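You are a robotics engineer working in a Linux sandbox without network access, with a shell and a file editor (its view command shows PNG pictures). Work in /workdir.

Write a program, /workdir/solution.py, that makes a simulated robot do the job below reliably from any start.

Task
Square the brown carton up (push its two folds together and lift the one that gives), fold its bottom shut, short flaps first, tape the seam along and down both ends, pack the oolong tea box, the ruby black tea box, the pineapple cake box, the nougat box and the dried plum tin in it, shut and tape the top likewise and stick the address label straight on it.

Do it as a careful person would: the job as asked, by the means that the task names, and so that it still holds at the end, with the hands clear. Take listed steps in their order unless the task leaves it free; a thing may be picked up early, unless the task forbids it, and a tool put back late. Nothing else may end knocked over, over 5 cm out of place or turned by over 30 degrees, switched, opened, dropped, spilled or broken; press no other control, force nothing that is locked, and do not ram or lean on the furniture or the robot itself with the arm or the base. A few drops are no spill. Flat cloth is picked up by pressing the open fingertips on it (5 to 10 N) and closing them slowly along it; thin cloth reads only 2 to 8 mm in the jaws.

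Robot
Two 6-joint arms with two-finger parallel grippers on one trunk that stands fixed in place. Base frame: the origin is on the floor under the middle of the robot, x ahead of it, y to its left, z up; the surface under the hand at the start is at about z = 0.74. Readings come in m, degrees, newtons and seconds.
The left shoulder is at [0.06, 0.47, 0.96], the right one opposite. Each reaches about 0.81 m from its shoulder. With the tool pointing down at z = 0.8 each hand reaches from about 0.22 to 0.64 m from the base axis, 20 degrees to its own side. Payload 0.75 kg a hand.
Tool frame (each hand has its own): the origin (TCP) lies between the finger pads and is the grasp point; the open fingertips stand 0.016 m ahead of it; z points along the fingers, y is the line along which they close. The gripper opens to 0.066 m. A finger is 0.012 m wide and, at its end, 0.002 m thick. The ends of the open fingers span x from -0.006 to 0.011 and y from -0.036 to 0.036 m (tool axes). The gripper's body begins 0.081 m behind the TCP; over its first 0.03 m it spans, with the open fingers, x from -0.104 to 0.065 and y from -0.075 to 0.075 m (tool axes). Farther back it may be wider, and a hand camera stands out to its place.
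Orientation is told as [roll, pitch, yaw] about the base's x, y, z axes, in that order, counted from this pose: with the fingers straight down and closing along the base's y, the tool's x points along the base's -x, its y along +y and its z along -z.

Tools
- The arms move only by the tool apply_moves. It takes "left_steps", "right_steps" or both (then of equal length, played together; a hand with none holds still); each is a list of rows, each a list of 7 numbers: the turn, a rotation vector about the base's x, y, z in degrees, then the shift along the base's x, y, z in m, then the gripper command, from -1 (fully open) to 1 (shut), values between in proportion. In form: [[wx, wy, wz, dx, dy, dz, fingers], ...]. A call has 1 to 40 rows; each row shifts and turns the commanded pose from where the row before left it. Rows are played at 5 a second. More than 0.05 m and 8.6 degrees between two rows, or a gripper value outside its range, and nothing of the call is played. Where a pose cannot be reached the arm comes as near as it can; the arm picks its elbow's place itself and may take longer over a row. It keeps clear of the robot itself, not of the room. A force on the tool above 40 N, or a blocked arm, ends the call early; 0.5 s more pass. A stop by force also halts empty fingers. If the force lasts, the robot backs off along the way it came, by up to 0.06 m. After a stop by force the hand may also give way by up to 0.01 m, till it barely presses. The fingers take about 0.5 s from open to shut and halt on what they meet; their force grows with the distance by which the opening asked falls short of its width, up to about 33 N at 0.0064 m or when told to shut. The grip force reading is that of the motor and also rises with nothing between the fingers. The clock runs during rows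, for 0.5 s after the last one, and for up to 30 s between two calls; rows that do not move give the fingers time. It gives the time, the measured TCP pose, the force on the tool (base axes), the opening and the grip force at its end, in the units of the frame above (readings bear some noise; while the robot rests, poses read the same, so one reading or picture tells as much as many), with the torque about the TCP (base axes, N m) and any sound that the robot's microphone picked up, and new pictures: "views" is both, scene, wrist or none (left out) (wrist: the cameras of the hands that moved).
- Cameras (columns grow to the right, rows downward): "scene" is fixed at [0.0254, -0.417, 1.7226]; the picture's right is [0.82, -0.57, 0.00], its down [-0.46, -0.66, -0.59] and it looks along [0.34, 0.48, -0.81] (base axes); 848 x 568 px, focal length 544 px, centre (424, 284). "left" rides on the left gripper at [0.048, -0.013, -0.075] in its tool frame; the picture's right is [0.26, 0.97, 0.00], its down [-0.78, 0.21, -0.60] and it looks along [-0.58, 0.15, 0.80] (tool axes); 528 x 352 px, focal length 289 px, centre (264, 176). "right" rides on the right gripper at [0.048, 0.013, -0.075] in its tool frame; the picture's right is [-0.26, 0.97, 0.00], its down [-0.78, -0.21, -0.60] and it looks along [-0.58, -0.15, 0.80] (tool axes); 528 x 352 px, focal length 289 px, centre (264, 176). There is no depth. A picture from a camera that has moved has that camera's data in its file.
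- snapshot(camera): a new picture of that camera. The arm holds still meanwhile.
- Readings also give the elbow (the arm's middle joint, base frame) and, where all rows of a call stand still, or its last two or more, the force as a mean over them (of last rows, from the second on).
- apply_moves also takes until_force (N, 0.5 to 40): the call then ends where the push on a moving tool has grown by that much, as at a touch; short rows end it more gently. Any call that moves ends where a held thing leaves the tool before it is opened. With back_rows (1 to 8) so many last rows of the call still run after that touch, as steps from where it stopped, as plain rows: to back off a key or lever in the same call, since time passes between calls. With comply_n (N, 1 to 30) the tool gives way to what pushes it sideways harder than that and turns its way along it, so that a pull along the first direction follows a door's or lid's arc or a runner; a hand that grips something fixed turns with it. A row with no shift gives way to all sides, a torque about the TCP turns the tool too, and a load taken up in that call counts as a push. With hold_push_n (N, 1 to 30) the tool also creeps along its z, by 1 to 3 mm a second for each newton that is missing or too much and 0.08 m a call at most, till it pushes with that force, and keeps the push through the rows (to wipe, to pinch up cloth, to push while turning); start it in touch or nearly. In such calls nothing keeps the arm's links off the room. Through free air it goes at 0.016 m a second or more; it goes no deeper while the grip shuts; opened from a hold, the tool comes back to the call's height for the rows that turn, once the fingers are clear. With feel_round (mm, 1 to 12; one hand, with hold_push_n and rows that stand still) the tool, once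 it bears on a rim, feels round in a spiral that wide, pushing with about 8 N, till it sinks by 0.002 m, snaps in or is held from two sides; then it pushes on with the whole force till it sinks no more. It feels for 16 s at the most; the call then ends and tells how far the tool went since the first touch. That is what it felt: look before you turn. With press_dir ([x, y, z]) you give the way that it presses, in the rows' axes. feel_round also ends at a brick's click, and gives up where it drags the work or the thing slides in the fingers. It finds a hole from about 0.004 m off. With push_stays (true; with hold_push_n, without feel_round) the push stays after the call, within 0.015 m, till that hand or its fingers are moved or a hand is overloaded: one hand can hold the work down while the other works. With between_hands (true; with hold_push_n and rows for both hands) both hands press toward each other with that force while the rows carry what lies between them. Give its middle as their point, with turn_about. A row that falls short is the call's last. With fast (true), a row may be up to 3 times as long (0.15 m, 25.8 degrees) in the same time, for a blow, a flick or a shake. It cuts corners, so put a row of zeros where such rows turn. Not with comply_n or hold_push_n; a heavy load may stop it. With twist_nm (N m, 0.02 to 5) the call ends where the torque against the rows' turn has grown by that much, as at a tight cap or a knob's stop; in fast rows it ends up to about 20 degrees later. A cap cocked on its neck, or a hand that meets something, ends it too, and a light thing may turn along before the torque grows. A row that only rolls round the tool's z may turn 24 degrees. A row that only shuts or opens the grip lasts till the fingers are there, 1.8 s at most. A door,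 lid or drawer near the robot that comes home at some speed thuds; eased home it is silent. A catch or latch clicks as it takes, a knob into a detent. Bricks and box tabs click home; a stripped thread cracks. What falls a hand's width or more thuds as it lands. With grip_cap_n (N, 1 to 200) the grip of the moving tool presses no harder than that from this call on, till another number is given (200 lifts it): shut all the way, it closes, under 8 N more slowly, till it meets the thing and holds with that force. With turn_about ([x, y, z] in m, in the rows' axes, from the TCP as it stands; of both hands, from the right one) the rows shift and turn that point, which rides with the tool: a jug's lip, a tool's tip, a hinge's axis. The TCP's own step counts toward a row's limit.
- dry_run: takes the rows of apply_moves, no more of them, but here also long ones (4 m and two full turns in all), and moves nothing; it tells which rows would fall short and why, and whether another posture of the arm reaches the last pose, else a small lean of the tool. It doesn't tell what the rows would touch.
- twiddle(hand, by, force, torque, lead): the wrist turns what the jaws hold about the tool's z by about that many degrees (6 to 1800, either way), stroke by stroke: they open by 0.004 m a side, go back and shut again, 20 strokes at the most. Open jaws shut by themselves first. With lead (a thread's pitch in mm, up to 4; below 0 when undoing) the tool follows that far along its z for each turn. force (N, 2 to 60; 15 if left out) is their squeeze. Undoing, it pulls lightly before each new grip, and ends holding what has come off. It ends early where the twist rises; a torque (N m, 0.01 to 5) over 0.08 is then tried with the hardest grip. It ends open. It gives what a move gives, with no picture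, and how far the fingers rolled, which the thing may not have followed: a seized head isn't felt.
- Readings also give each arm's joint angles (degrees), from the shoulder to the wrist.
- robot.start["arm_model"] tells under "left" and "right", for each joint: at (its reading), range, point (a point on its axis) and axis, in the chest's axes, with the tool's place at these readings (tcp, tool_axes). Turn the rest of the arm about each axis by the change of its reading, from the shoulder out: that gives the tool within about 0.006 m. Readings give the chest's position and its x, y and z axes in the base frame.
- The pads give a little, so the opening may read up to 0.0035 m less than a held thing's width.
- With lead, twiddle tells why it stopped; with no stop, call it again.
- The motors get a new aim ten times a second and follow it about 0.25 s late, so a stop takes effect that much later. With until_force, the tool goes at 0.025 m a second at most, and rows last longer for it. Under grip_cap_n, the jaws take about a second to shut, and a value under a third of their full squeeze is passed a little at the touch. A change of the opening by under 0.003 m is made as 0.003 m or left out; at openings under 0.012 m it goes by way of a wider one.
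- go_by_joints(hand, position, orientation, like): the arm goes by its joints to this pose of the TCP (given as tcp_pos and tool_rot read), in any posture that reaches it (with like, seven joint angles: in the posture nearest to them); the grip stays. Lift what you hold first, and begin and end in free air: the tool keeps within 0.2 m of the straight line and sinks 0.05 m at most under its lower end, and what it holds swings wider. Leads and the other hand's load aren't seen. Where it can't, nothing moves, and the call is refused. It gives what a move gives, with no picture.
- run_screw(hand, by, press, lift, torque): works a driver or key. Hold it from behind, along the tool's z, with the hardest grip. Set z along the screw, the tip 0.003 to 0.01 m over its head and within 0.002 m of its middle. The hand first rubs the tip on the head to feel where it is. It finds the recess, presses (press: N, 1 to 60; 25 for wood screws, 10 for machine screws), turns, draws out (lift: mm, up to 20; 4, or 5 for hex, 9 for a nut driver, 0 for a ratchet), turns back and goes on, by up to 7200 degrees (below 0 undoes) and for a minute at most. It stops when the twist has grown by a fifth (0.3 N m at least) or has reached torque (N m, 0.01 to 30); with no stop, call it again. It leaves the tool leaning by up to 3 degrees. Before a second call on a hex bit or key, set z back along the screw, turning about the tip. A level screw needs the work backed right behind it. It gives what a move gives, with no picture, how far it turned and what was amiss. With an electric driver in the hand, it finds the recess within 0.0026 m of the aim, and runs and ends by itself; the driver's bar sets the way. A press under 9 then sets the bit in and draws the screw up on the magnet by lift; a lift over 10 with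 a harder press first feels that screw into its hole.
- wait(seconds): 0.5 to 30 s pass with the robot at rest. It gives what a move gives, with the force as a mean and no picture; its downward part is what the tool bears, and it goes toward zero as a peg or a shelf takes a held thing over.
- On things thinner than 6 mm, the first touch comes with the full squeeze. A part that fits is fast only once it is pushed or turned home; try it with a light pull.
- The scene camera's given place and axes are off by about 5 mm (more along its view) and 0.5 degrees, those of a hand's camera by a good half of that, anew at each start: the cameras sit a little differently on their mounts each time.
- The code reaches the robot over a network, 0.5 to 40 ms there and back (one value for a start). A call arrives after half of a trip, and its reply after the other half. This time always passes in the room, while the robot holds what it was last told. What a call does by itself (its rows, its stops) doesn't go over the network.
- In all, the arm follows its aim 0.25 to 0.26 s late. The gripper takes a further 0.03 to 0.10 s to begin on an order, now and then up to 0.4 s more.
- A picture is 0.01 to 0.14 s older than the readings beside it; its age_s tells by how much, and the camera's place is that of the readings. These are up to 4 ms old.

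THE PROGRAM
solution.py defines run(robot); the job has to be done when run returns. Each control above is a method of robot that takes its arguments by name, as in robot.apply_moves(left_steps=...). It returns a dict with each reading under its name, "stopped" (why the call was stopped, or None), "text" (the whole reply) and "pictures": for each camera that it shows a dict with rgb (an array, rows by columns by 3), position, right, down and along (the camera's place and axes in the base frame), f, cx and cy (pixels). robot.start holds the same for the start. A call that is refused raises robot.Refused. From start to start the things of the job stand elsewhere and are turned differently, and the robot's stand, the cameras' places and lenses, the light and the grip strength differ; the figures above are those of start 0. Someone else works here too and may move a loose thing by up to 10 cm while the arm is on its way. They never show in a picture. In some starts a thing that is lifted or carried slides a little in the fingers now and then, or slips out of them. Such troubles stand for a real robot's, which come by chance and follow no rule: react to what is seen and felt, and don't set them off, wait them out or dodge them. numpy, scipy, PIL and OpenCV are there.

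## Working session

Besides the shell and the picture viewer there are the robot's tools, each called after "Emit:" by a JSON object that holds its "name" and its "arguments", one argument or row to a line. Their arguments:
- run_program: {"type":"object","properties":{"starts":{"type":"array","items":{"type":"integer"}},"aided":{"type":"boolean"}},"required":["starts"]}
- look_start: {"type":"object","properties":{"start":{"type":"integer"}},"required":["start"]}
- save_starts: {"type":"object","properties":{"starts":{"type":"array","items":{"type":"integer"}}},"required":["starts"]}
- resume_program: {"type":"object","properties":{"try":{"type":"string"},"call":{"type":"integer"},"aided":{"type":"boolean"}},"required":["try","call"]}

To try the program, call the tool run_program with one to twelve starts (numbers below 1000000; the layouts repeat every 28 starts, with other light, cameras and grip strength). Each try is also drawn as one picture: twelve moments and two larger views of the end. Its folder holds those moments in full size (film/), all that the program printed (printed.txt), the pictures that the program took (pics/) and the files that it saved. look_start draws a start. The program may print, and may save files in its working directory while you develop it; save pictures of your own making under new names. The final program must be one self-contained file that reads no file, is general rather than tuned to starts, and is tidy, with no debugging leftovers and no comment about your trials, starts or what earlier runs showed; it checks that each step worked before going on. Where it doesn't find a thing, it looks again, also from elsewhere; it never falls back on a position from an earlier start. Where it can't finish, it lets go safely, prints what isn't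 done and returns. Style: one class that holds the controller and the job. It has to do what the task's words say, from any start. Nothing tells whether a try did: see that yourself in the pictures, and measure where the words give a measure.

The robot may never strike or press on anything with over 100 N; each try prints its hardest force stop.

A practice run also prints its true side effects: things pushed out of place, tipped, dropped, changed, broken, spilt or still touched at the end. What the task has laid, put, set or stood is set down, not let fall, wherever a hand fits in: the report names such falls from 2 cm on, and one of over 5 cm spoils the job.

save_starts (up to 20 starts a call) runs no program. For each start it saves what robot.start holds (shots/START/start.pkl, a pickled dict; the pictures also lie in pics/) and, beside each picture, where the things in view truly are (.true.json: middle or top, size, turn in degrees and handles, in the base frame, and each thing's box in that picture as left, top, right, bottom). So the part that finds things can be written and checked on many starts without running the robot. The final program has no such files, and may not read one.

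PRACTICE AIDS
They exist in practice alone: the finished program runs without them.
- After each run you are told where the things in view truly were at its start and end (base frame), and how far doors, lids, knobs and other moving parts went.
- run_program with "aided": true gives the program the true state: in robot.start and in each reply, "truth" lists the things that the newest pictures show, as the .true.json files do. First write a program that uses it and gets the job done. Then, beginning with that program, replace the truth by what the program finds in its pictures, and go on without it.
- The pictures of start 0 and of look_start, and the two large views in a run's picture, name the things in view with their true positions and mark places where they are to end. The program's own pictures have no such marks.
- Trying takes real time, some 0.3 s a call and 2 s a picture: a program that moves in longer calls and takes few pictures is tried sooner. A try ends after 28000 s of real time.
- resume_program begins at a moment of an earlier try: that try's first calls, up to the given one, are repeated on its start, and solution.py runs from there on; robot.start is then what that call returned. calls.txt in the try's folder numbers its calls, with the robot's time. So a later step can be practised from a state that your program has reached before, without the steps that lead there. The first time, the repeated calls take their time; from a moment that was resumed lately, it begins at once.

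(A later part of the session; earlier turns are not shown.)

Emit:
{"name": "run_program", "arguments": {
  "starts": [128,135,136,118,123,125,133,137,132,114,116,121]
}}

```text
start 128: the program ran to its end; ended at 1058 s after 624 calls; force stops 0; side effects: none; picture: runs/103_start128/film.png
truly, at the start (base frame, m): brown carton middle [0.42, 0.205, 0.742], turned -90.0 degrees; oolong tea box middle [0.534, 0.521, 0.766], turned -93.0 degrees; brown carton inside top [0.375, 0.205, 0.818], turned -90.0 degrees; ruby black tea box middle [0.53, 0.427, 0.766], turned -93.0 degrees; pineapple cake box middle [0.421, 0.527, 0.764], turned -93.0 degrees; nougat box middle [0.417, 0.433, 0.764], turned -93.0 degrees; dried plum tin middle [0.322, 0.484, 0.766], turned -93.0 degrees; address label middle [0.361, -0.33, 0.815], turned -103.0 degrees; brown carton back bottom flap middle [0.331, 0.055, 0.751], turned to 0.0 degrees (shut 90.0, open 0.0); brown carton right bottom flap middle [0.335, 0.02, 0.744], turned to -0.0 degrees (shut 90.0, open 0.0); brown carton back wall middle [0.42, 0.055, 0.751], turned to 178.0 degrees (shut 90.0, open 0.0); brown carton right wall middle [0.42, 0.02, 0.744], turned to 2.0 degrees (shut 90.0, open 0.0); brown carton front bottom flap middle [0.331, 0.205, 0.742], turned to 0.0 degrees (shut 90.0, open 0.0); brown carton left bottom flap middle [0.335, 0.24, 0.748], turned to 0.0 degrees (shut 90.0, open 0.0); brown carton back top flap middle [0.509, 0.055, 0.751], turned to 0.0 degrees (shut 90.0, open 0.0); brown carton right top flap middle [0.505, 0.02, 0.744], turned to -0.0 degrees (shut 90.0, open 0.0)
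truly, at the end (base frame, m): brown carton middle [0.45, 0.062, 0.792], turned -89.0 degrees; address label middle [0.361, -0.33, 0.815], turned -103.0 degrees; label feeder middle [0.387, -0.336, 0.777], turned -103.0 degrees; red tape gun middle [0.413, -0.152, 0.769], turned 7.0 degrees; brown carton right wall middle [0.376, -0.049, 0.792], turned to 91.8 degrees (shut 90.0, open 0.0); brown carton right top flap middle [0.376, -0.011, 0.839], turned to 90.0 degrees (shut 90.0, open 0.0); brown carton left top flap middle [0.37, 0.136, 0.839], turned to 90.0 degrees (shut 90.0, open 0.0); brown carton back top flap middle [0.335, 0.064, 0.843], turned to 90.3 degrees (shut 90.0, open 0.0)
truly, parts that move: brown carton back bottom flap turns from 90 (shut) to 0 (open) degrees: 0 at the start, -8.4 to 90.3 on the way, 90 at the end; brown carton right bottom flap turns from 90 (shut) to 0 (open) degrees: -0 at the start, -6.1 to 129.1 on the way, 89.7 at the end; brown carton back wall turns from 90 (shut) to 0 (open) degrees: 178 at the start, 45 to 178 on the way, 88.2 at the end; brown carton right wall turns from 90 (shut) to 0 (open) degrees: 2 at the start, 2 to 135 on the way, 91.8 at the end; brown carton front bottom flap turns from 90 (shut) to 0 (open) degrees: 0 at the start, -3.8 to 90.3 on the way, 90 at the end; brown carton left bottom flap turns from 90 (shut) to 0 (open) degrees: 0 at the start, -8.4 to 133.6 on the way, 89.7 at the end; brown carton back top flap turns from 90 (shut) to 0 (open) degrees: 0 at the start, -101.6 to 90.3 on the way, 90.3 at the end; brown carton right top flap turns from 90 (shut) to 0 (open) degrees: -0 at the start, -99.1 to 133 on the way, 90 at the end
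trying again: the fingers caught the label's feeder
trying again: the fingers caught the label's feeder
trying again: the fingers caught the label's feeder
Not done: labelling it (the fingers caught the label's feeder)

start 135: the program ran to its end; ended at 541 s after 296 calls; force stops 5, the hardest at 49 N; side effects: parcel gun is still touched; picture: runs/103_start135/film.png
truly, at the start (base frame, m): brown carton middle [0.42, 0.205, 0.742], turned -90.0 degrees; oolong tea box middle [0.499, 0.51, 0.766], turned -94.0 degrees; brown carton inside top [0.375, 0.205, 0.818], turned -90.0 degrees; ruby black tea box middle [0.494, 0.416, 0.766], turned -94.0 degrees; pineapple cake box middle [0.387, 0.517, 0.764], turned -94.0 degrees; nougat box middle [0.381, 0.423, 0.764], turned -94.0 degrees; dried plum tin middle [0.287, 0.476, 0.766], turned -94.0 degrees; address label middle [0.392, -0.346, 0.815], turned -75.0 degrees; brown carton back bottom flap middle [0.331, 0.055, 0.751], turned to 0.0 degrees (shut 90.0, open 0.0); brown carton back wall middle [0.42, 0.055, 0.751], turned to 178.0 degrees (shut 90.0, open 0.0); red tape gun middle [0.41, -0.152, 0.769], turned 6.0 degrees; brown carton front bottom flap middle [0.331, 0.205, 0.742], turned to 0.0 degrees (shut 90.0, open 0.0); brown carton back top flap middle [0.509, 0.055, 0.751], turned to 0.0 degrees (shut 90.0, open 0.0); brown carton left bottom flap middle [0.335, 0.24, 0.748], turned to 0.0 degrees (shut 90.0, open 0.0); brown carton left wall middle [0.42, 0.24, 0.748], turned to 2.0 degrees (shut 90.0, open 0.0); brown carton front top flap middle [0.509, 0.205, 0.742], turned to 0.0 degrees (shut 90.0, open 0.0)
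truly, at the end (base frame, m): brown carton middle [0.287, -0.13, 0.866], turned -178.0 degrees; oolong tea box middle [0.499, 0.51, 0.766], turned -94.0 degrees; brown carton inside top [0.291, -0.207, 0.911], turned -178.0 degrees; ruby black tea box middle [0.494, 0.416, 0.766], turned -94.0 degrees; pineapple cake box middle [0.387, 0.517, 0.764], turned -94.0 degrees; nougat box middle [0.381, 0.423, 0.764], turned -94.0 degrees; dried plum tin middle [0.287, 0.476, 0.766], turned -94.0 degrees; address label middle [0.392, -0.346, 0.815], turned -75.0 degrees; red tape gun middle [0.445, -0.139, 1.031], turned 24.0 degrees; brown carton left bottom flap middle [0.366, -0.204, 0.913], turned to 89.9 degrees (shut 90.0, open 0.0); brown carton front bottom flap middle [0.289, -0.168, 0.917], turned to 90.2 degrees (shut 90.0, open 0.0); brown carton back bottom flap middle [0.295, -0.245, 0.917], turned to 90.1 degrees (shut 90.0, open 0.0); brown carton left wall middle [0.404, -0.202, 0.866], turned to 91.2 degrees (shut 90.0, open 0.0); brown carton right bottom flap middle [0.219, -0.209, 0.913], turned to 89.9 degrees (shut 90.0, open 0.0); brown carton left top flap middle [0.404, -0.202, 0.782], turned to 0.5 degrees (shut 90.0, open 0.0); brown carton front top flap middle [0.287, -0.13, 0.778], turned to 0.2 degrees (shut 90.0, open 0.0)
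truly, parts that move: brown carton back bottom flap turns from 90 (shut) to 0 (open) degrees: 0 at the start, -8.8 to 90.3 on the way, 90.1 at the end; brown carton back wall turns from 90 (shut) to 0 (open) degrees: 178 at the start, 45 to 178 on the way, 88.6 at the end; brown carton front bottom flap turns from 90 (shut) to 0 (open) degrees: 0 at the start, -4.1 to 90.3 on the way, 90.2 at the end; brown carton back top flap turns from 90 (shut) to 0 (open) degrees: 0 at the start, -0.1 to 4.1 on the way, -0.1 at the end; brown carton left bottom flap turns from 90 (shut) to 0 (open) degrees: 0 at the start, -6 to 134.2 on the way, 89.9 at the end; brown carton left wall turns from 90 (shut) to 0 (open) degrees: 2 at the start, 2 to 135 on the way, 91.2 at the end; brown carton front top flap turns from 90 (shut) to 0 (open) degrees: 0 at the start, -1.5 to 1.5 on the way, 0.2 at the end; brown carton left top flap turns from 90 (shut) to 0 (open) degrees: 0 at the start, -0.3 to 0.5 on the way, 0.5 at the end
trying again: the right hand cannot reach
trying again: stopped in row 22 (right hand): the force on the tool passed its limit at 40 N (the readings are from after the stop); the commanded pose is now the measured one
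trying again: stopped in row 23 (right hand): the force on the tool passed its limit at 49 N (the readings are from after the stop); the commanded pose is now the measured one
trying again: stopped in row 22 (right hand): the force on the tool passed its limit at 47 N (the readings are from after the stop); the commanded pose is now the measured one
trying again: stopped in row 22 (right hand): the force on the tool passed its limit at 46 N (the readings are from after the stop); the commanded pose is now the measured one
trying again: the carton is not to be seen
Not done: closing its bottom (the carton is not to be seen); turning it over; spreading its top flaps; packing the oolong tea box; packing the ruby black tea box; packing the pineapple cake box; packing the nougat box; packing the dried plum tin; closing its top; labelling it

start 136: the program ran to its end; ended at 1092 s after 648 calls; force stops 0; side effects: none; picture: runs/103_start136/film.png
truly, at the start (base frame, m): brown carton middle [0.42, 0.155, 0.742], turned -90.0 degrees; oolong tea box middle [0.528, 0.486, 0.766], turned -89.0 degrees; brown carton inside top [0.375, 0.155, 0.818], turned -90.0 degrees; ruby black tea box middle [0.53, 0.392, 0.766], turned -89.0 degrees; pineapple cake box middle [0.415, 0.483, 0.764], turned -89.0 degrees; nougat box middle [0.417, 0.389, 0.764], turned -89.0 degrees; dried plum tin middle [0.319, 0.434, 0.766], turned -89.0 degrees; address label middle [0.355, -0.392, 0.815], turned -76.0 degrees; brown carton back bottom flap middle [0.331, 0.005, 0.751], turned to 0.0 degrees (shut 90.0, open 0.0); brown carton front bottom flap middle [0.331, 0.155, 0.742], turned to 0.0 degrees (shut 90.0, open 0.0); brown carton back wall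 middle [0.42, 0.005, 0.751], turned to 178.0 degrees (shut 90.0, open 0.0); brown carton left bottom flap middle [0.335, 0.19, 0.748], turned to 0.0 degrees (shut 90.0, open 0.0); brown carton right wall middle [0.42, -0.03, 0.744], turned to 2.0 degrees (shut 90.0, open 0.0); white parts board middle [0.431, 0.437, 0.743], turned -89.0 degrees; brown carton left wall middle [0.42, 0.19, 0.748], turned to 2.0 degrees (shut 90.0, open 0.0); brown carton back top flap middle [0.509, 0.005, 0.751], turned to 0.0 degrees (shut 90.0, open 0.0)
truly, at the end (base frame, m): brown carton middle [0.451, 0.041, 0.792], turned -89.0 degrees; address label middle [0.377, 0.044, 0.845], turned 3.0 degrees; brown carton right top flap middle [0.376, -0.031, 0.839], turned to 90.0 degrees (shut 90.0, open 0.0); brown carton left top flap middle [0.372, 0.116, 0.839], turned to 90.0 degrees (shut 90.0, open 0.0); brown carton back top flap middle [0.335, 0.045, 0.843], turned to 90.3 degrees (shut 90.0, open 0.0); brown carton right wall middle [0.375, -0.069, 0.792], turned to 91.9 degrees (shut 90.0, open 0.0); brown carton front top flap middle [0.413, 0.041, 0.843], turned to 90.2 degrees (shut 90.0, open 0.0); brown carton left wall middle [0.372, 0.155, 0.792], turned to 91.9 degrees (shut 90.0, open 0.0); red tape gun middle [0.402, -0.21, 0.769], turned 8.0 degrees; brown carton back wall middle [0.297, 0.044, 0.792], turned to 88.1 degrees (shut 90.0, open 0.0); label feeder middle [0.381, -0.386, 0.777], turned -76.0 degrees
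truly, parts that move: brown carton back bottom flap turns from 90 (shut) to 0 (open) degrees: 0 at the start, -7.7 to 90.3 on the way, 90 at the end; brown carton front bottom flap turns from 90 (shut) to 0 (open) degrees: 0 at the start, -2.8 to 90.3 on the way, 90 at the end; brown carton back wall turns from 90 (shut) to 0 (open) degrees: 178 at the start, 45 to 178 on the way, 88.1 at the end; brown carton left bottom flap turns from 90 (shut) to 0 (open) degrees: 0 at the start, -1.5 to 133.7 on the way, 89.7 at the end; brown carton right wall turns from 90 (shut) to 0 (open) degrees: 2 at the start, 2 to 135 on the way, 91.9 at the end; brown carton left wall turns from 90 (shut) to 0 (open) degrees: 2 at the start, 2 to 135 on the way, 91.9 at the end; brown carton back top flap turns from 90 (shut) to 0 (open) degrees: 0 at the start, -106 to 90.3 on the way, 90.3 at the end; brown carton left top flap turns from 90 (shut) to 0 (open) degrees: 0 at the start, -102.1 to 133.2 on the way, 90 at the end
trying again: the fingers caught the label's feeder
trying again: the fingers caught the label's feeder
The job is done.

start 118: the program ran to its end; ended at 230 s after 147 calls; force stops 0; side effects: none; picture: runs/103_start118/film.png
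truly, at the start (base frame, m): brown carton middle [0.47, 0.005, 0.742], turned -90.0 degrees; oolong tea box middle [0.559, 0.295, 0.766], turned -102.0 degrees; brown carton inside top [0.425, 0.005, 0.818], turned -90.0 degrees; ruby black tea box middle [0.539, 0.203, 0.766], turned -102.0 degrees; pineapple cake box middle [0.449, 0.319, 0.764], turned -102.0 degrees; nougat box middle [0.429, 0.227, 0.764], turned -102.0 degrees; dried plum tin middle [0.344, 0.293, 0.766], turned -102.0 degrees; address label middle [0.396, -0.529, 0.815], turned -98.0 degrees; brown carton back bottom flap middle [0.381, -0.145, 0.751], turned to 0.0 degrees (shut 90.0, open 0.0); brown carton front bottom flap middle [0.381, 0.005, 0.742], turned to 0.0 degrees (shut 90.0, open 0.0); brown carton back wall middle [0.47, -0.145, 0.751], turned to 178.0 degrees (shut 90.0, open 0.0); brown carton left bottom flap middle [0.385, 0.04, 0.748], turned to 0.0 degrees (shut 90.0, open 0.0); brown carton left wall middle [0.47, 0.04, 0.748], turned to 2.0 degrees (shut 90.0, open 0.0); brown carton back top flap middle [0.559, -0.145, 0.751], turned to 0.0 degrees (shut 90.0, open 0.0); brown carton front top flap middle [0.559, 0.005, 0.742], turned to 0.0 degrees (shut 90.0, open 0.0); brown carton left top flap middle [0.555, 0.04, 0.748], turned to 0.0 degrees (shut 90.0, open 0.0)
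truly, at the end (base frame, m): brown carton middle [0.474, 0.053, 0.767], turned -67.0 degrees; oolong tea box middle [0.559, 0.295, 0.766], turned -102.0 degrees; brown carton inside top [0.44, 0.019, 0.842], turned -67.0 degrees; ruby black tea box middle [0.539, 0.204, 0.766], turned -102.0 degrees; pineapple cake box middle [0.449, 0.319, 0.764], turned -102.0 degrees; nougat box middle [0.429, 0.227, 0.764], turned -102.0 degrees; dried plum tin middle [0.344, 0.293, 0.766], turned -102.0 degrees; address label middle [0.396, -0.529, 0.815], turned -98.0 degrees; brown carton back bottom flap middle [0.448, -0.112, 0.824], turned to 0.0 degrees (shut 90.0, open 0.0); brown carton left wall middle [0.459, 0.087, 0.822], turned to 34.0 degrees (shut 90.0, open 0.0); brown carton left top flap middle [0.537, 0.12, 0.822], turned to 0.0 degrees (shut 90.0, open 0.0); brown carton back wall middle [0.53, -0.077, 0.824], turned to 146.0 degrees (shut 90.0, open 0.0); brown carton left bottom flap middle [0.381, 0.053, 0.822], turned to 0.0 degrees (shut 90.0, open 0.0); red tape gun middle [0.499, -0.364, 0.769], turned 2.0 degrees; brown carton right bottom flap middle [0.467, -0.145, 0.768], turned to 0.4 degrees (shut 90.0, open 0.0); white parts board middle [0.453, 0.27, 0.743], turned -102.0 degrees
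truly, parts that move: brown carton back bottom flap turns from 90 (shut) to 0 (open) degrees: 0 at the start, 0 to 0 on the way, 0 at the end; brown carton front bottom flap turns from 90 (shut) to 0 (open) degrees: 0 at the start, 0 to 1 on the way, 1 at the end; brown carton back wall turns from 90 (shut) to 0 (open) degrees: 178 at the start, 74.1 to 178 on the way, 146 at the end; brown carton left bottom flap turns from 90 (shut) to 0 (open) degrees: 0 at the start, 0 to 0 on the way, 0 at the end; brown carton left wall turns from 90 (shut) to 0 (open) degrees: 2 at the start, 2 to 105.9 on the way, 34 at the end; brown carton back top flap turns from 90 (shut) to 0 (open) degrees: 0 at the start, 0 to 0 on the way, 0 at the end; brown carton front top flap turns from 90 (shut) to 0 (open) degrees: 0 at the start, 0 to 1.3 on the way, 1.3 at the end; brown carton left top flap turns from 90 (shut) to 0 (open) degrees: 0 at the start, 0 to 0 on the way, 0 at the end
trying again: the carton did not give
trying again: the carton is not to be seen
trying again: the carton is not to be seen
Not done: opening the carton out (the carton is not to be seen); standing it up; squaring it up; closing its bottom; turning it over; spreading its top flaps; packing the oolong tea box; packing the ruby black tea box; packing the pineapple cake box; packing the nougat box; packing the dried plum tin; closing its top; labelling it

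start 123: the program ran to its end; ended at 995 s after 596 calls; force stops 0; side effects: none; picture: runs/103_start123/film.png
truly, at the start (base frame, m): brown carton middle [0.42, 0.105, 0.742], turned -90.0 degrees; oolong tea box middle [0.519, 0.404, 0.766], turned -99.0 degrees; brown carton inside top [0.375, 0.105, 0.818], turned -90.0 degrees; ruby black tea box middle [0.504, 0.312, 0.766], turned -99.0 degrees; pineapple cake box middle [0.408, 0.422, 0.764], turned -99.0 degrees; nougat box middle [0.393, 0.33, 0.764], turned -99.0 degrees; dried plum tin middle [0.305, 0.392, 0.766], turned -99.0 degrees; address label middle [0.341, -0.428, 0.815], turned -105.0 degrees; brown carton back bottom flap middle [0.331, -0.045, 0.751], turned to 0.0 degrees (shut 90.0, open 0.0); brown carton back wall middle [0.42, -0.045, 0.751], turned to 178.0 degrees (shut 90.0, open 0.0); brown carton front bottom flap middle [0.331, 0.105, 0.742], turned to 0.0 degrees (shut 90.0, open 0.0); brown carton left bottom flap middle [0.335, 0.14, 0.748], turned to 0.0 degrees (shut 90.0, open 0.0); brown carton back top flap middle [0.509, -0.045, 0.751], turned to 0.0 degrees (shut 90.0, open 0.0); brown carton left wall middle [0.42, 0.14, 0.748], turned to 2.0 degrees (shut 90.0, open 0.0); white parts board middle [0.415, 0.374, 0.743], turned -99.0 degrees; brown carton front top flap middle [0.509, 0.105, 0.742], turned to 0.0 degrees (shut 90.0, open 0.0)
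truly, at the end (base frame, m): brown carton middle [0.438, 0.046, 0.792], turned -87.0 degrees; address label middle [0.341, -0.427, 0.815], turned -104.0 degrees; label feeder middle [0.366, -0.435, 0.777], turned -105.0 degrees; red tape gun middle [0.409, -0.257, 0.769], turned 15.0 degrees; brown carton left top flap middle [0.357, 0.119, 0.839], turned to 90.0 degrees (shut 90.0, open 0.0)
truly, parts that move: brown carton back bottom flap turns from 90 (shut) to 0 (open) degrees: 0 at the start, -7 to 90.3 on the way, 90 at the end; brown carton back wall turns from 90 (shut) to 0 (open) degrees: 178 at the start, 45 to 178 on the way, 88.1 at the end; brown carton front bottom flap turns from 90 (shut) to 0 (open) degrees: 0 at the start, -1.1 to 90.3 on the way, 90 at the end; brown carton left bottom flap turns from 90 (shut) to 0 (open) degrees: 0 at the start, -0.7 to 133.8 on the way, 89.7 at the end; brown carton back top flap turns from 90 (shut) to 0 (open) degrees: 0 at the start, -102.2 to 90.3 on the way, 90.3 at the end; brown carton left wall turns from 90 (shut) to 0 (open) degrees: 2 at the start, 2 to 135 on the way, 91.9 at the end; brown carton front top flap turns from 90 (shut) to 0 (open) degrees: 0 at the start, -96.2 to 90.3 on the way, 90.2 at the end; brown carton right bottom flap turns from 90 (shut) to 0 (open) degrees: -0 at the start, -8.3 to 133.5 on the way, 89.7 at the end
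trying again: the fingers caught the label's feeder
trying again: the fingers caught the label's feeder
trying again: the fingers caught the label's feeder
Not done: labelling it (the fingers caught the label's feeder)

start 125: the program ran to its end; ended at 1934 s after 1159 calls; force stops 0; side effects: none; picture: runs/103_start125/film.png
truly, at the start (base frame, m): brown carton middle [0.42, 0.155, 0.742], turned -90.0 degrees; oolong tea box middle [0.52, 0.432, 0.766], turned -98.0 degrees; brown carton inside top [0.375, 0.155, 0.818], turned -90.0 degrees; ruby black tea box middle [0.507, 0.339, 0.766], turned -98.0 degrees; pineapple cake box middle [0.408, 0.447, 0.764], turned -98.0 degrees; nougat box middle [0.395, 0.354, 0.764], turned -98.0 degrees; dried plum tin middle [0.305, 0.413, 0.766], turned -98.0 degrees; address label middle [0.434, -0.383, 0.815], turned -99.0 degrees; label feeder middle [0.459, -0.387, 0.777], turned -99.0 degrees; white parts board middle [0.416, 0.398, 0.743], turned -98.0 degrees; red tape gun middle [0.42, -0.21, 0.769], turned 10.0 degrees; brown carton left bottom flap middle [0.335, 0.19, 0.748], turned to 0.0 degrees (shut 90.0, open 0.0); brown carton left wall middle [0.42, 0.19, 0.748], turned to 2.0 degrees (shut 90.0, open 0.0)
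truly, at the end (base frame, m): brown carton middle [0.435, 0.044, 0.792], turned -88.0 degrees; address label middle [0.434, -0.383, 0.815], turned -99.0 degrees; label feeder middle [0.459, -0.387, 0.777], turned -99.0 degrees; red tape gun middle [0.403, -0.201, 0.769], turned 16.0 degrees; brown carton right top flap middle [0.361, -0.03, 0.839], turned to 90.0 degrees (shut 90.0, open 0.0); brown carton right wall middle [0.361, -0.068, 0.792], turned to 91.5 degrees (shut 90.0, open 0.0); brown carton back top flap middle [0.319, 0.045, 0.843], turned to 90.3 degrees (shut 90.0, open 0.0); brown carton front top flap middle [0.397, 0.043, 0.843], turned to 89.4 degrees (shut 90.0, open 0.0)
truly, parts that move: brown carton left bottom flap turns from 90 (shut) to 0 (open) degrees: 0 at the start, -3.3 to 128.9 on the way, 89.7 at the end; brown carton left wall turns from 90 (shut) to 0 (open) degrees: 2 at the start, 2 to 135 on the way, 91.5 at the end; brown carton front bottom flap turns from 90 (shut) to 0 (open) degrees: 0 at the start, -5.1 to 90.3 on the way, 90 at the end; brown carton left top flap turns from 90 (shut) to 0 (open) degrees: 0 at the start, -103.3 to 133.4 on the way, 90 at the end; brown carton front top flap turns from 90 (shut) to 0 (open) degrees: 0 at the start, -104 to 90.3 on the way, 89.4 at the end; brown carton right bottom flap turns from 90 (shut) to 0 (open) degrees: -0 at the start, -4.7 to 133 on the way, 89.7 at the end; brown carton back bottom flap turns from 90 (shut) to 0 (open) degrees: 0 at the start, -7.4 to 90.3 on the way, 90 at the end; brown carton right wall turns from 90 (shut) to 0 (open) degrees: 2 at the start, 2 to 135 on the way, 91.5 at the end
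trying again: the fingers came down on something
trying again: the tape is not seen to cover the seam and both ends
trying again: the tape is not seen to cover the seam and both ends
trying again: the tape is not seen to cover the seam and both ends
trying again: the fingers caught the label's feeder
trying again: the fingers caught the label's feeder
trying again: the fingers caught the label's feeder
Not done: closing its top (the tape is not seen to cover the seam and both ends); labelling it (the fingers caught the label's feeder)

start 133: the program ran to its end; ended at 1281 s after 821 calls; force stops 0; side effects: none; picture: runs/103_start133/film.png
truly, at the start (base frame, m): brown carton middle [0.52, 0.155, 0.742], turned -90.0 degrees; oolong tea box middle [0.586, 0.452, 0.766], turned -90.0 degrees; brown carton inside top [0.475, 0.155, 0.818], turned -90.0 degrees; ruby black tea box middle [0.587, 0.358, 0.766], turned -90.0 degrees; pineapple cake box middle [0.473, 0.451, 0.764], turned -90.0 degrees; nougat box middle [0.474, 0.357, 0.764], turned -90.0 degrees; dried plum tin middle [0.377, 0.404, 0.766], turned -90.0 degrees; address label middle [0.484, -0.391, 0.815], turned -84.0 degrees; brown carton back bottom flap middle [0.431, 0.005, 0.751], turned to 0.0 degrees (shut 90.0, open 0.0); brown carton front bottom flap middle [0.431, 0.155, 0.742], turned to 0.0 degrees (shut 90.0, open 0.0); brown carton left bottom flap middle [0.435, 0.19, 0.748], turned to 0.0 degrees (shut 90.0, open 0.0); brown carton back wall middle [0.52, 0.005, 0.751], turned to 178.0 degrees (shut 90.0, open 0.0); white parts board middle [0.489, 0.404, 0.743], turned -90.0 degrees; brown carton left wall middle [0.52, 0.19, 0.748], turned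 to 2.0 degrees (shut 90.0, open 0.0); brown carton back top flap middle [0.609, 0.005, 0.751], turned to 0.0 degrees (shut 90.0, open 0.0); red tape gun middle [0.506, -0.223, 0.769], turned 2.0 degrees
truly, at the end (base frame, m): brown carton middle [0.472, 0.042, 0.792], turned -89.0 degrees; address label middle [0.484, -0.391, 0.815], turned -84.0 degrees; label feeder middle [0.51, -0.389, 0.777], turned -84.0 degrees; red tape gun middle [0.498, -0.209, 0.769], turned 7.0 degrees; brown carton back top flap middle [0.356, 0.045, 0.843], turned to 90.3 degrees (shut 90.0, open 0.0); brown carton left top flap middle [0.392, 0.117, 0.839], turned to 89.9 degrees (shut 90.0, open 0.0); brown carton front top flap middle [0.433, 0.041, 0.843], turned to 90.0 degrees (shut 90.0, open 0.0)
truly, parts that move: brown carton back bottom flap turns from 90 (shut) to 0 (open) degrees: 0 at the start, -8.5 to 90 on the way, 90 at the end; brown carton front bottom flap turns from 90 (shut) to 0 (open) degrees: 0 at the start, -0.7 to 90.3 on the way, 90 at the end; brown carton left bottom flap turns from 90 (shut) to 0 (open) degrees: 0 at the start, -6.8 to 133.8 on the way, 89.7 at the end; brown carton back wall turns from 90 (shut) to 0 (open) degrees: 178 at the start, 45 to 178 on the way, 88.2 at the end; brown carton left wall turns from 90 (shut) to 0 (open) degrees: 2 at the start, 2 to 135 on the way, 91.8 at the end; brown carton back top flap turns from 90 (shut) to 0 (open) degrees: 0 at the start, -100.5 to 90.3 on the way, 90.3 at the end; brown carton right bottom flap turns from 90 (shut) to 0 (open) degrees: -0 at the start, -1.5 to 133.6 on the way, 89.7 at the end; brown carton right wall turns from 90 (shut) to 0 (open) degrees: 2 at the start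, 2 to 135 on the way, 91.8 at the end
trying again: the carton did not give
trying again: the carton did not give
trying again: the carton did not give
trying again: the fingers caught the label's feeder
trying again: the fingers caught the label's feeder
trying again: the fingers caught the label's feeder
Not done: labelling it (the fingers caught the label's feeder)

start 137: the program ran to its end; ended at 1044 s after 626 calls; force stops 0; side effects: none; picture: runs/103_start137/film.png
truly, at the start (base frame, m): brown carton middle [0.42, 0.055, 0.742], turned -90.0 degrees; oolong tea box middle [0.495, 0.342, 0.766], turned -91.0 degrees; brown carton inside top [0.375, 0.055, 0.818], turned -90.0 degrees; ruby black tea box middle [0.493, 0.248, 0.766], turned -91.0 degrees; pineapple cake box middle [0.382, 0.344, 0.764], turned -91.0 degrees; nougat box middle [0.38, 0.25, 0.764], turned -91.0 degrees; dried plum tin middle [0.284, 0.298, 0.766], turned -91.0 degrees; address label middle [0.442, -0.499, 0.815], turned -71.0 degrees; brown carton back bottom flap middle [0.331, -0.095, 0.751], turned to 0.0 degrees (shut 90.0, open 0.0); brown carton back wall middle [0.42, -0.095, 0.751], turned to 178.0 degrees (shut 90.0, open 0.0); brown carton front bottom flap middle [0.331, 0.055, 0.742], turned to 0.0 degrees (shut 90.0, open 0.0); brown carton back top flap middle [0.509, -0.095, 0.751], turned to 0.0 degrees (shut 90.0, open 0.0); brown carton left bottom flap middle [0.335, 0.09, 0.748], turned to 0.0 degrees (shut 90.0, open 0.0); brown carton left wall middle [0.42, 0.09, 0.748], turned to 2.0 degrees (shut 90.0, open 0.0); brown carton front top flap middle [0.509, 0.055, 0.742], turned to 0.0 degrees (shut 90.0, open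 0.0); brown carton left top flap middle [0.505, 0.09, 0.748], turned to 0.0 degrees (shut 90.0, open 0.0)
truly, at the end (base frame, m): brown carton middle [0.449, 0.047, 0.792], turned -87.0 degrees; address label middle [0.364, 0.048, 0.845], turned 3.0 degrees; brown carton right top flap middle [0.377, -0.028, 0.839], turned to 90.0 degrees (shut 90.0, open 0.0); brown carton left top flap middle [0.367, 0.119, 0.839], turned to 90.0 degrees (shut 90.0, open 0.0); brown carton back top flap middle [0.333, 0.046, 0.843], turned to 90.3 degrees (shut 90.0, open 0.0); brown carton right wall middle [0.378, -0.066, 0.792], turned to 91.9 degrees (shut 90.0, open 0.0); brown carton front top flap middle [0.41, 0.045, 0.843], turned to 90.1 degrees (shut 90.0, open 0.0); brown carton left wall middle [0.366, 0.157, 0.792], turned to 91.9 degrees (shut 90.0, open 0.0); brown carton back wall middle [0.295, 0.044, 0.792], turned to 88.1 degrees (shut 90.0, open 0.0); red tape gun middle [0.432, -0.3, 0.769], turned 14.0 degrees; white parts board middle [0.396, 0.297, 0.743], turned -91.0 degrees
truly, parts that move: brown carton back bottom flap turns from 90 (shut) to 0 (open) degrees: 0 at the start, -7.6 to 90.3 on the way, 90 at the end; brown carton back wall turns from 90 (shut) to 0 (open) degrees: 178 at the start, 45 to 178 on the way, 88.1 at the end; brown carton front bottom flap turns from 90 (shut) to 0 (open) degrees: 0 at the start, -0.5 to 90.3 on the way, 90 at the end; brown carton back top flap turns from 90 (shut) to 0 (open) degrees: 0 at the start, -105.1 to 90.3 on the way, 90.3 at the end; brown carton left bottom flap turns from 90 (shut) to 0 (open) degrees: 0 at the start, 0 to 134 on the way, 89.7 at the end; brown carton left wall turns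 from 90 (shut) to 0 (open) degrees: 2 at the start, 2 to 135 on the way, 91.9 at the end; brown carton front top flap turns from 90 (shut) to 0 (open) degrees: 0 at the start, -98.9 to 90.2 on the way, 90.1 at the end; brown carton left top flap turns from 90 (shut) to 0 (open) degrees: 0 at the start, -100.9 to 134 on the way, 90 at the end
trying again: the fingers caught the label's feeder
The job is done.

start 132: the program ran to its end; ended at 1094 s after 657 calls; force stops 0; side effects: none; picture: runs/103_start132/film.png
truly, at the start (base frame, m): brown carton middle [0.42, 0.155, 0.742], turned -90.0 degrees; oolong tea box middle [0.513, 0.428, 0.766], turned -91.0 degrees; brown carton inside top [0.375, 0.155, 0.818], turned -90.0 degrees; ruby black tea box middle [0.511, 0.334, 0.766], turned -91.0 degrees; pineapple cake box middle [0.4, 0.43, 0.764], turned -91.0 degrees; nougat box middle [0.398, 0.336, 0.764], turned -91.0 degrees; dried plum tin middle [0.302, 0.385, 0.766], turned -91.0 degrees; address label middle [0.437, -0.378, 0.815], turned -85.0 degrees; brown carton back bottom flap middle [0.331, 0.005, 0.751], turned to 0.0 degrees (shut 90.0, open 0.0); brown carton right bottom flap middle [0.335, -0.03, 0.744], turned to -0.0 degrees (shut 90.0, open 0.0); brown carton back wall middle [0.42, 0.005, 0.751], turned to 178.0 degrees (shut 90.0, open 0.0); brown carton right wall middle [0.42, -0.03, 0.744], turned to 2.0 degrees (shut 90.0, open 0.0); brown carton back top flap middle [0.509, 0.005, 0.751], turned to 0.0 degrees (shut 90.0, open 0.0); brown carton front bottom flap middle [0.331, 0.155, 0.742], turned to 0.0 degrees (shut 90.0, open 0.0); white parts board middle [0.414, 0.383, 0.743], turned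 -91.0 degrees; brown carton left bottom flap middle [0.335, 0.19, 0.748], turned to 0.0 degrees (shut 90.0, open 0.0)
truly, at the end (base frame, m): brown carton middle [0.451, 0.038, 0.792], turned -89.0 degrees; address label middle [0.437, -0.378, 0.815], turned -85.0 degrees; label feeder middle [0.463, -0.376, 0.777], turned -85.0 degrees; red tape gun middle [0.406, -0.203, 0.769], turned 16.0 degrees; brown carton right top flap middle [0.377, -0.034, 0.839], turned to 90.0 degrees (shut 90.0, open 0.0); brown carton right wall middle [0.376, -0.073, 0.792], turned to 91.8 degrees (shut 90.0, open 0.0); brown carton back top flap middle [0.336, 0.041, 0.843], turned to 90.3 degrees (shut 90.0, open 0.0); brown carton left top flap middle [0.372, 0.113, 0.839], turned to 89.9 degrees (shut 90.0, open 0.0); brown carton front top flap middle [0.413, 0.038, 0.843], turned to 89.7 degrees (shut 90.0, open 0.0)
truly, parts that move: brown carton back bottom flap turns from 90 (shut) to 0 (open) degrees: 0 at the start, -6.7 to 90.1 on the way, 90 at the end; brown carton right bottom flap turns from 90 (shut) to 0 (open) degrees: -0 at the start, -4.9 to 133.5 on the way, 89.7 at the end; brown carton back wall turns from 90 (shut) to 0 (open) degrees: 178 at the start, 45 to 178 on the way, 88.2 at the end; brown carton right wall turns from 90 (shut) to 0 (open) degrees: 2 at the start, 2 to 135 on the way, 91.8 at the end; brown carton back top flap turns from 90 (shut) to 0 (open) degrees: 0 at the start, -102.4 to 90.3 on the way, 90.3 at the end; brown carton front bottom flap turns from 90 (shut) to 0 (open) degrees: 0 at the start, -2.1 to 90.3 on the way, 90 at the end; brown carton left bottom flap turns from 90 (shut) to 0 (open) degrees: 0 at the start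, 0 to 134 on the way, 89.7 at the end; brown carton left wall turns from 90 (shut) to 0 (open) degrees: 2 at the start, 2 to 135 on the way, 91.8 at the end
trying again: the fingers caught the label's feeder
trying again: the fingers caught the label's feeder
trying again: the fingers caught the label's feeder
Not done: labelling it (the fingers caught the label's feeder)

start 114: the program ran to its end; ended at 654 s after 354 calls; force stops 5, the hardest at 56 N; side effects: parcel gun is still touched; picture: runs/103_start114/film.png
truly, at the start (base frame, m): brown carton middle [0.47, 0.155, 0.742], turned -90.0 degrees; oolong tea box middle [0.55, 0.479, 0.766], turned -91.0 degrees; brown carton inside top [0.425, 0.155, 0.818], turned -90.0 degrees; ruby black tea box middle [0.548, 0.385, 0.766], turned -91.0 degrees; pineapple cake box middle [0.437, 0.481, 0.764], turned -91.0 degrees; nougat box middle [0.435, 0.387, 0.764], turned -91.0 degrees; dried plum tin middle [0.339, 0.435, 0.766], turned -91.0 degrees; address label middle [0.437, -0.394, 0.815], turned -74.0 degrees; brown carton back bottom flap middle [0.381, 0.005, 0.751], turned to 0.0 degrees (shut 90.0, open 0.0); brown carton front bottom flap middle [0.381, 0.155, 0.742], turned to 0.0 degrees (shut 90.0, open 0.0); brown carton back wall middle [0.47, 0.005, 0.751], turned to 178.0 degrees (shut 90.0, open 0.0); brown carton left bottom flap middle [0.385, 0.19, 0.748], turned to 0.0 degrees (shut 90.0, open 0.0); brown carton left wall middle [0.47, 0.19, 0.748], turned to 2.0 degrees (shut 90.0, open 0.0); brown carton back top flap middle [0.559, 0.005, 0.751], turned to 0.0 degrees (shut 90.0, open 0.0); red tape gun middle [0.466, -0.219, 0.769], turned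 4.0 degrees; brown carton front top flap middle [0.559, 0.155, 0.742], turned to 0.0 degrees (shut 90.0, open 0.0)
truly, at the end (base frame, m): brown carton middle [0.289, -0.174, 0.866], turned 177.0 degrees; oolong tea box middle [0.55, 0.479, 0.766], turned -91.0 degrees; brown carton inside top [0.285, -0.25, 0.911], turned 177.0 degrees; ruby black tea box middle [0.548, 0.385, 0.766], turned -91.0 degrees; pineapple cake box middle [0.437, 0.481, 0.764], turned -91.0 degrees; nougat box middle [0.435, 0.387, 0.764], turned -91.0 degrees; dried plum tin middle [0.339, 0.435, 0.766], turned -91.0 degrees; address label middle [0.437, -0.394, 0.815], turned -74.0 degrees; red tape gun middle [0.44, -0.205, 1.032], turned 39.0 degrees; brown carton left bottom flap middle [0.362, -0.255, 0.913], turned to 89.9 degrees (shut 90.0, open 0.0); brown carton front bottom flap middle [0.287, -0.212, 0.917], turned to 90.2 degrees (shut 90.0, open 0.0); brown carton back bottom flap middle [0.29, -0.289, 0.917], turned to 90.0 degrees (shut 90.0, open 0.0); brown carton left wall middle [0.4, -0.256, 0.866], turned to 92.4 degrees (shut 90.0, open 0.0); brown carton right bottom flap middle [0.215, -0.245, 0.913], turned to 89.9 degrees (shut 90.0, open 0.0); brown carton right wall middle [0.177, -0.246, 0.866], turned to 92.4 degrees (shut 90.0, open 0.0); brown carton left top flap middle [0.4, -0.256, 0.782], turned to 1.0 degrees (shut 90.0, open 0.0)
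truly, parts that move: brown carton back bottom flap turns from 90 (shut) to 0 (open) degrees: 0 at the start, -7.9 to 90.2 on the way, 90 at the end; brown carton front bottom flap turns from 90 (shut) to 0 (open) degrees: 0 at the start, -1.2 to 90.3 on the way, 90.2 at the end; brown carton back wall turns from 90 (shut) to 0 (open) degrees: 178 at the start, 45 to 178 on the way, 87.6 at the end; brown carton left bottom flap turns from 90 (shut) to 0 (open) degrees: 0 at the start, -5.1 to 133.6 on the way, 89.9 at the end; brown carton left wall turns from 90 (shut) to 0 (open) degrees: 2 at the start, 2 to 135 on the way, 92.4 at the end; brown carton back top flap turns from 90 (shut) to 0 (open) degrees: 0 at the start, 0 to 1.5 on the way, 0.2 at the end; brown carton front top flap turns from 90 (shut) to 0 (open) degrees: 0 at the start, -1.8 to 3.7 on the way, 2.6 at the end; brown carton right bottom flap turns from 90 (shut) to 0 (open) degrees: -0 at the start, -2.7 to 133.5 on the way, 89.9 at the end
trying again: the right hand cannot reach
trying again: stopped in row 27 (right hand): the force on the tool passed its limit at 56 N (the readings are from after the stop); the commanded pose is now the measured one
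trying again: stopped in row 25 (right hand): the force on the tool passed its limit at 49 N (the readings are from after the stop); the commanded pose is now the measured one
trying again: stopped in row 26 (right hand): the force on the tool passed its limit at 50 N (the readings are from after the stop); the commanded pose is now the measured one
trying again: stopped in row 25 (right hand): the force on the tool passed its limit at 49 N (the readings are from after the stop); the commanded pose is now the measured one
trying again: the carton is not to be seen
Not done: closing its bottom (the carton is not to be seen); turning it over; spreading its top flaps; packing the oolong tea box; packing the ruby black tea box; packing the pineapple cake box; packing the nougat box; packing the dried plum tin; closing its top; labelling it

start 116: the program ran to its end; ended at 437 s after 237 calls; force stops 3, the hardest at 46 N; side effects: none; picture: runs/103_start116/film.png
truly, at the start (base frame, m): brown carton middle [0.47, 0.005, 0.742], turned -90.0 degrees; oolong tea box middle [0.558, 0.325, 0.766], turned -77.0 degrees; brown carton inside top [0.425, 0.005, 0.818], turned -90.0 degrees; ruby black tea box middle [0.578, 0.233, 0.766], turned -77.0 degrees; pineapple cake box middle [0.447, 0.3, 0.764], turned -77.0 degrees; nougat box middle [0.468, 0.208, 0.764], turned -77.0 degrees; dried plum tin middle [0.363, 0.233, 0.766], turned -77.0 degrees; address label middle [0.474, -0.527, 0.815], turned -101.0 degrees; brown carton left bottom flap middle [0.385, 0.04, 0.748], turned to 0.0 degrees (shut 90.0, open 0.0); brown carton back bottom flap middle [0.381, -0.145, 0.751], turned to 0.0 degrees (shut 90.0, open 0.0); brown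 carton front bottom flap middle [0.381, 0.005, 0.742], turned to 0.0 degrees (shut 90.0, open 0.0); white parts board middle [0.472, 0.258, 0.743], turned -77.0 degrees; brown carton left wall middle [0.47, 0.04, 0.748], turned to 2.0 degrees (shut 90.0, open 0.0); brown carton back wall middle [0.47, -0.145, 0.751], turned to 178.0 degrees (shut 90.0, open 0.0); brown carton left top flap middle [0.555, 0.04, 0.748], turned to 0.0 degrees (shut 90.0, open 0.0); brown carton front top flap middle [0.559, 0.005, 0.742], turned to 0.0 degrees (shut 90.0, open 0.0)
truly, at the end (base frame, m): brown carton middle [0.337, 0.01, 0.866], turned -81.0 degrees; oolong tea box middle [0.558, 0.325, 0.766], turned -77.0 degrees; brown carton inside top [0.412, 0.023, 0.911], turned -81.0 degrees; ruby black tea box middle [0.578, 0.233, 0.766], turned -77.0 degrees; pineapple cake box middle [0.447, 0.3, 0.764], turned -77.0 degrees; nougat box middle [0.468, 0.208, 0.764], turned -77.0 degrees; dried plum tin middle [0.363, 0.233, 0.766], turned -77.0 degrees; address label middle [0.474, -0.527, 0.815], turned -101.0 degrees; brown carton back bottom flap middle [0.46, 0.028, 0.942], turned to 49.0 degrees (shut 90.0, open 0.0); brown carton left bottom flap middle [0.4, 0.094, 0.915], turned to 87.8 degrees (shut 90.0, open 0.0); brown carton front bottom flap middle [0.367, 0.015, 0.94], turned to 52.9 degrees (shut 90.0, open 0.0); brown carton right bottom flap middle [0.425, -0.051, 0.915], turned to 87.5 degrees (shut 90.0, open 0.0); brown carton left wall middle [0.395, 0.132, 0.866], turned to 89.1 degrees (shut 90.0, open 0.0); brown carton right wall middle [0.43, -0.089, 0.866], turned to 89.1 degrees (shut 90.0, open 0.0); brown carton back wall middle [0.489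, 0.033, 0.866], turned to 90.9 degrees (shut 90.0, open 0.0); brown carton left top flap middle [0.395, 0.132, 0.782], turned to 0.8 degrees (shut 90.0, open 0.0)
truly, parts that move: brown carton left bottom flap turns from 90 (shut) to 0 (open) degrees: 0 at the start, -3.4 to 134.2 on the way, 87.8 at the end; brown carton back bottom flap turns from 90 (shut) to 0 (open) degrees: 0 at the start, -7.8 to 90.2 on the way, 49 at the end; brown carton front bottom flap turns from 90 (shut) to 0 (open) degrees: 0 at the start, -1.3 to 90.3 on the way, 52.9 at the end; brown carton left wall turns from 90 (shut) to 0 (open) degrees: 2 at the start, 2 to 135 on the way, 89.1 at the end; brown carton back wall turns from 90 (shut) to 0 (open) degrees: 178 at the start, 45 to 178 on the way, 90.9 at the end; brown carton left top flap turns from 90 (shut) to 0 (open) degrees: 0 at the start, -0.3 to 0.8 on the way, 0.8 at the end; brown carton front top flap turns from 90 (shut) to 0 (open) degrees: 0 at the start, -0.7 to 1.4 on the way, -0.7 at the end; brown carton right bottom flap turns from 90 (shut) to 0 (open) degrees: -0 at the start, -10.3 to 133.5 on the way, 87.5 at the end
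trying again: stopped in row 4 (right hand): the held thing left the tool; the commanded pose is now the measured one
trying again: stopped in row 21 (left hand): the force on the tool passed its limit at 45 N (the readings are from after the stop); the commanded pose is now the measured one
trying again: stopped in row 21 (left hand): the force on the tool passed its limit at 45 N (the readings are from after the stop); the commanded pose is now the measured one
Not done: closing its bottom (stopped in row 21 (left hand): the force on the tool passed its limit at 46 N (the readings are from after the stop); the commanded pose is now the measured one); turning it over; spreading its top flaps; packing the oolong tea box; packing the ruby black tea box; packing the pineapple cake box; packing the nougat box; packing the dried plum tin; closing its top; labelling it

start 121: the program ran to its end; ended at 1083 s after 641 calls; force stops 0; side effects: none; picture: runs/103_start121/film.png
truly, at the start (base frame, m): brown carton middle [0.52, 0.155, 0.742], turned -90.0 degrees; oolong tea box middle [0.586, 0.482, 0.766], turned -75.0 degrees; brown carton inside top [0.475, 0.155, 0.818], turned -90.0 degrees; ruby black tea box middle [0.61, 0.392, 0.766], turned -75.0 degrees; pineapple cake box middle [0.477, 0.454, 0.764], turned -75.0 degrees; nougat box middle [0.501, 0.363, 0.764], turned -75.0 degrees; dried plum tin middle [0.395, 0.384, 0.766], turned -75.0 degrees; address label middle [0.525, -0.394, 0.815], turned -80.0 degrees; brown carton back bottom flap middle [0.431, 0.005, 0.751], turned to 0.0 degrees (shut 90.0, open 0.0); brown carton front bottom flap middle [0.431, 0.155, 0.742], turned to 0.0 degrees (shut 90.0, open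 0.0); brown carton left bottom flap middle [0.435, 0.19, 0.748], turned to 0.0 degrees (shut 90.0, open 0.0); brown carton back wall middle [0.52, 0.005, 0.751], turned to 178.0 degrees (shut 90.0, open 0.0); white parts board middle [0.503, 0.412, 0.743], turned -75.0 degrees; brown carton left wall middle [0.52, 0.19, 0.748], turned to 2.0 degrees (shut 90.0, open 0.0); brown carton back top flap middle [0.609, 0.005, 0.751], turned to 0.0 degrees (shut 90.0, open 0.0); red tape gun middle [0.539, -0.214, 0.769], turned 5.0 degrees
truly, at the end (base frame, m): brown carton middle [0.479, 0.041, 0.792], turned -88.0 degrees; address label middle [0.525, -0.394, 0.815], turned -80.0 degrees; label feeder middle [0.55, -0.39, 0.777], turned -80.0 degrees; red tape gun middle [0.525, -0.201, 0.769], turned 10.0 degrees; brown carton left top flap middle [0.399, 0.115, 0.839], turned to 89.9 degrees (shut 90.0, open 0.0)
truly, parts that move: brown carton back bottom flap turns from 90 (shut) to 0 (open) degrees: 0 at the start, -8.1 to 90.3 on the way, 90 at the end; brown carton front bottom flap turns from 90 (shut) to 0 (open) degrees: 0 at the start, -0.3 to 90.3 on the way, 90 at the end; brown carton left bottom flap turns from 90 (shut) to 0 (open) degrees: 0 at the start, -6.6 to 134.1 on the way, 89.7 at the end; brown carton back wall turns from 90 (shut) to 0 (open) degrees: 178 at the start, 45 to 178 on the way, 88.1 at the end; brown carton left wall turns from 90 (shut) to 0 (open) degrees: 2 at the start, 2 to 135 on the way, 91.9 at the end; brown carton back top flap turns from 90 (shut) to 0 (open) degrees: 0 at the start, -102.1 to 90.3 on the way, 90.3 at the end; brown carton right bottom flap turns from 90 (shut) to 0 (open) degrees: -0 at the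 start, -6.3 to 132.8 on the way, 89.7 at the end; brown carton right wall turns from 90 (shut) to 0 (open) degrees: 2 at the start, 2 to 135 on the way, 91.9 at the end
trying again: the fingers caught the label's feeder
trying again: the fingers caught the label's feeder
trying again: the fingers caught the label's feeder
Not done: labelling it (the fingers caught the label's feeder)
```

```bash
cd /workdir; ls runs/103_start128 | head; head -5 runs/103_start128/calls.txt | cut -c1-400; tail -32 runs/103_start128/calls.txt | cut -c1-220; cat dev/calls.py; grep -h "take_label" runs/097_*/out.txt | cut -c1-120 | head -60
```

```text
calls.txt
film
film.png
pics
printed.txt
solution.py
1 4.4 s apply_moves
2 10.9 s apply_moves
3 11.0 s snapshot
4 11.0 s snapshot
5 16.6 s apply_moves
593 1017.9 s go_by_joints
594 1019.2 s apply_moves
595 1020.0 s apply_moves
596 1021.0 s apply_moves
597 1021.0 s snapshot
598 1021.0 s snapshot
599 1023.1 s apply_moves
600 1024.5 s apply_moves
601 1025.8 s apply_moves
602 1027.0 s apply_moves
603 1027.8 s go_by_joints
604 1030.4 s apply_moves
605 1031.3 s go_by_joints
606 1035.3 s go_by_joints
607 1036.7 s apply_moves
608 1036.7 s snapshot
609 1036.8 s snapshot
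610 1041.2 s go_by_joints
611 1042.5 s apply_moves
612 1042.5 s snapshot
613 1042.6 s snapshot
614 1044.7 s apply_moves
615 1046.0 s apply_moves
616 1047.3 s apply_moves
617 1048.5 s apply_moves
618 1049.4 s go_by_joints
619 1051.9 s apply_moves
620 1052.9 s go_by_joints
621 1054.7 s apply_moves
622 1055.6 s go_by_joints
623 1057.0 s apply_moves
624 1057.8 s go_by_joints
"""calls.py run first last : compact readings"""
import sys,re
t=open(f'/workdir/runs/{sys.argv[1]}/log.txt').read().split('--- ')[1:]
for c in t:
    n=int(c.split()[0])
    if not int(sys.argv[2])<=n<=int(sys.argv[3]) or 'snapshot' in c[:20]: continue
    g=lambda k,s=1:'('+','.join(str(round(float(x)*s)) for x in re.search(k+r': \[?(.*?)\]?\n',c).group(1).split(','))+')'
    print(n,g('time_s'),*[f"{h[0]}:{g(h+'_tcp_pos',1000)} r{g(h+'_tool_rot')} F{g(h+'_force')} w{g(h+'_gripper_width',1000)}" for h in sys.argv[4:] or('left','right')],*re.findall('heard:(.*)',c))
[792] 1011s take_label r:(341,-424,818) e(0,-1,0) r(0,0,0) F(-1,-1,4) w30 
[795] 1015s take_label r:(339,-427,877) e(-2,-4,-2) r(-1,0,0) F(2,1,-4) w0 
[797] 1016s take_label r:(340,-425,946) e(-1,-2,-2) r(-1,0,0) F(0,0,-5) w0 
[784] 1002s take_label r:(408,-405,820) e(1,1,2) r(0,0,0) F(-2,-1,3) w30 
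[787] 1006s take_label r:(406,-407,877) e(-1,-2,-1) r(0,0,0) F(1,2,-4) w0 
[789] 1007s take_label r:(408,-405,948) e(0,0,0) r(0,0,0) F(-1,-1,-3) w0 
[748] 979s take_label r:(288,-392,828) e(0,-1,10) r(0,0,0) F(0,3,1) w30 
[753] 985s take_label r:(292,-383,880) e(4,8,1) r(-1,0,0) F(0,1,-4) w0 
[755] 986s take_label r:(299,-372,953) e(10,19,5) r(0,0,1) F(0,-1,-4) w0 
[751] 976s take_label r:(404,-358,819) e(-3,2,1) r(-1,0,0) F(-19,0,9) w29 
[756] 986s take_label r:(404,-372,860) e(-2,-13,-17) r(-2,3,-1) F(5,0,-23) w3 
[758] 987s take_label r:(404,-369,923) e(-2,-10,-24) r(-1,4,-2) F(1,0,-27) w5 
[725] 927s take_label r:(364,-427,819) e(1,0,0) r(0,0,0) F(-2,0,3) w30 
[728] 931s take_label r:(363,-429,877) e(1,-2,-1) r(0,0,0) F(2,2,-5) w0 
[730] 932s take_label r:(364,-429,948) e(1,-2,-1) r(-1,0,0) F(-1,0,-4) w0 
[735] 951s take_label r:(408,-398,817) e(0,-1,-2) r(0,0,0) F(-3,-1,3) w30 
[738] 955s take_label r:(407,-401,875) e(0,-3,-3) r(0,0,0) F(2,2,-4) w0 
[740] 956s take_label r:(409,-400,945) e(1,-2,-3) r(0,0,0) F(-1,2,-4) w0 
[784] 992s take_label r:(410,-368,817) e(2,1,-1) r(0,0,0) F(-2,-2,3) w30 
[788] 997s take_label r:(406,-370,876) e(-2,-1,-3) r(-1,0,0) F(3,2,-4) w0 
[790] 998s take_label r:(408,-367,948) e(0,2,0) r(0,0,0) F(0,-2,-5) w0 
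[774] 1001s take_label r:(307,-377,816) e(1,0,-2) r(0,0,0) F(1,3,1) w30 
[777] 1005s take_label r:(307,-378,876) e(0,-1,-2) r(0,0,-1) F(2,3,-5) w0 
[779] 1006s take_label r:(308,-377,945) e(2,0,-3) r(0,0,0) F(0,-2,-4) w0 
```

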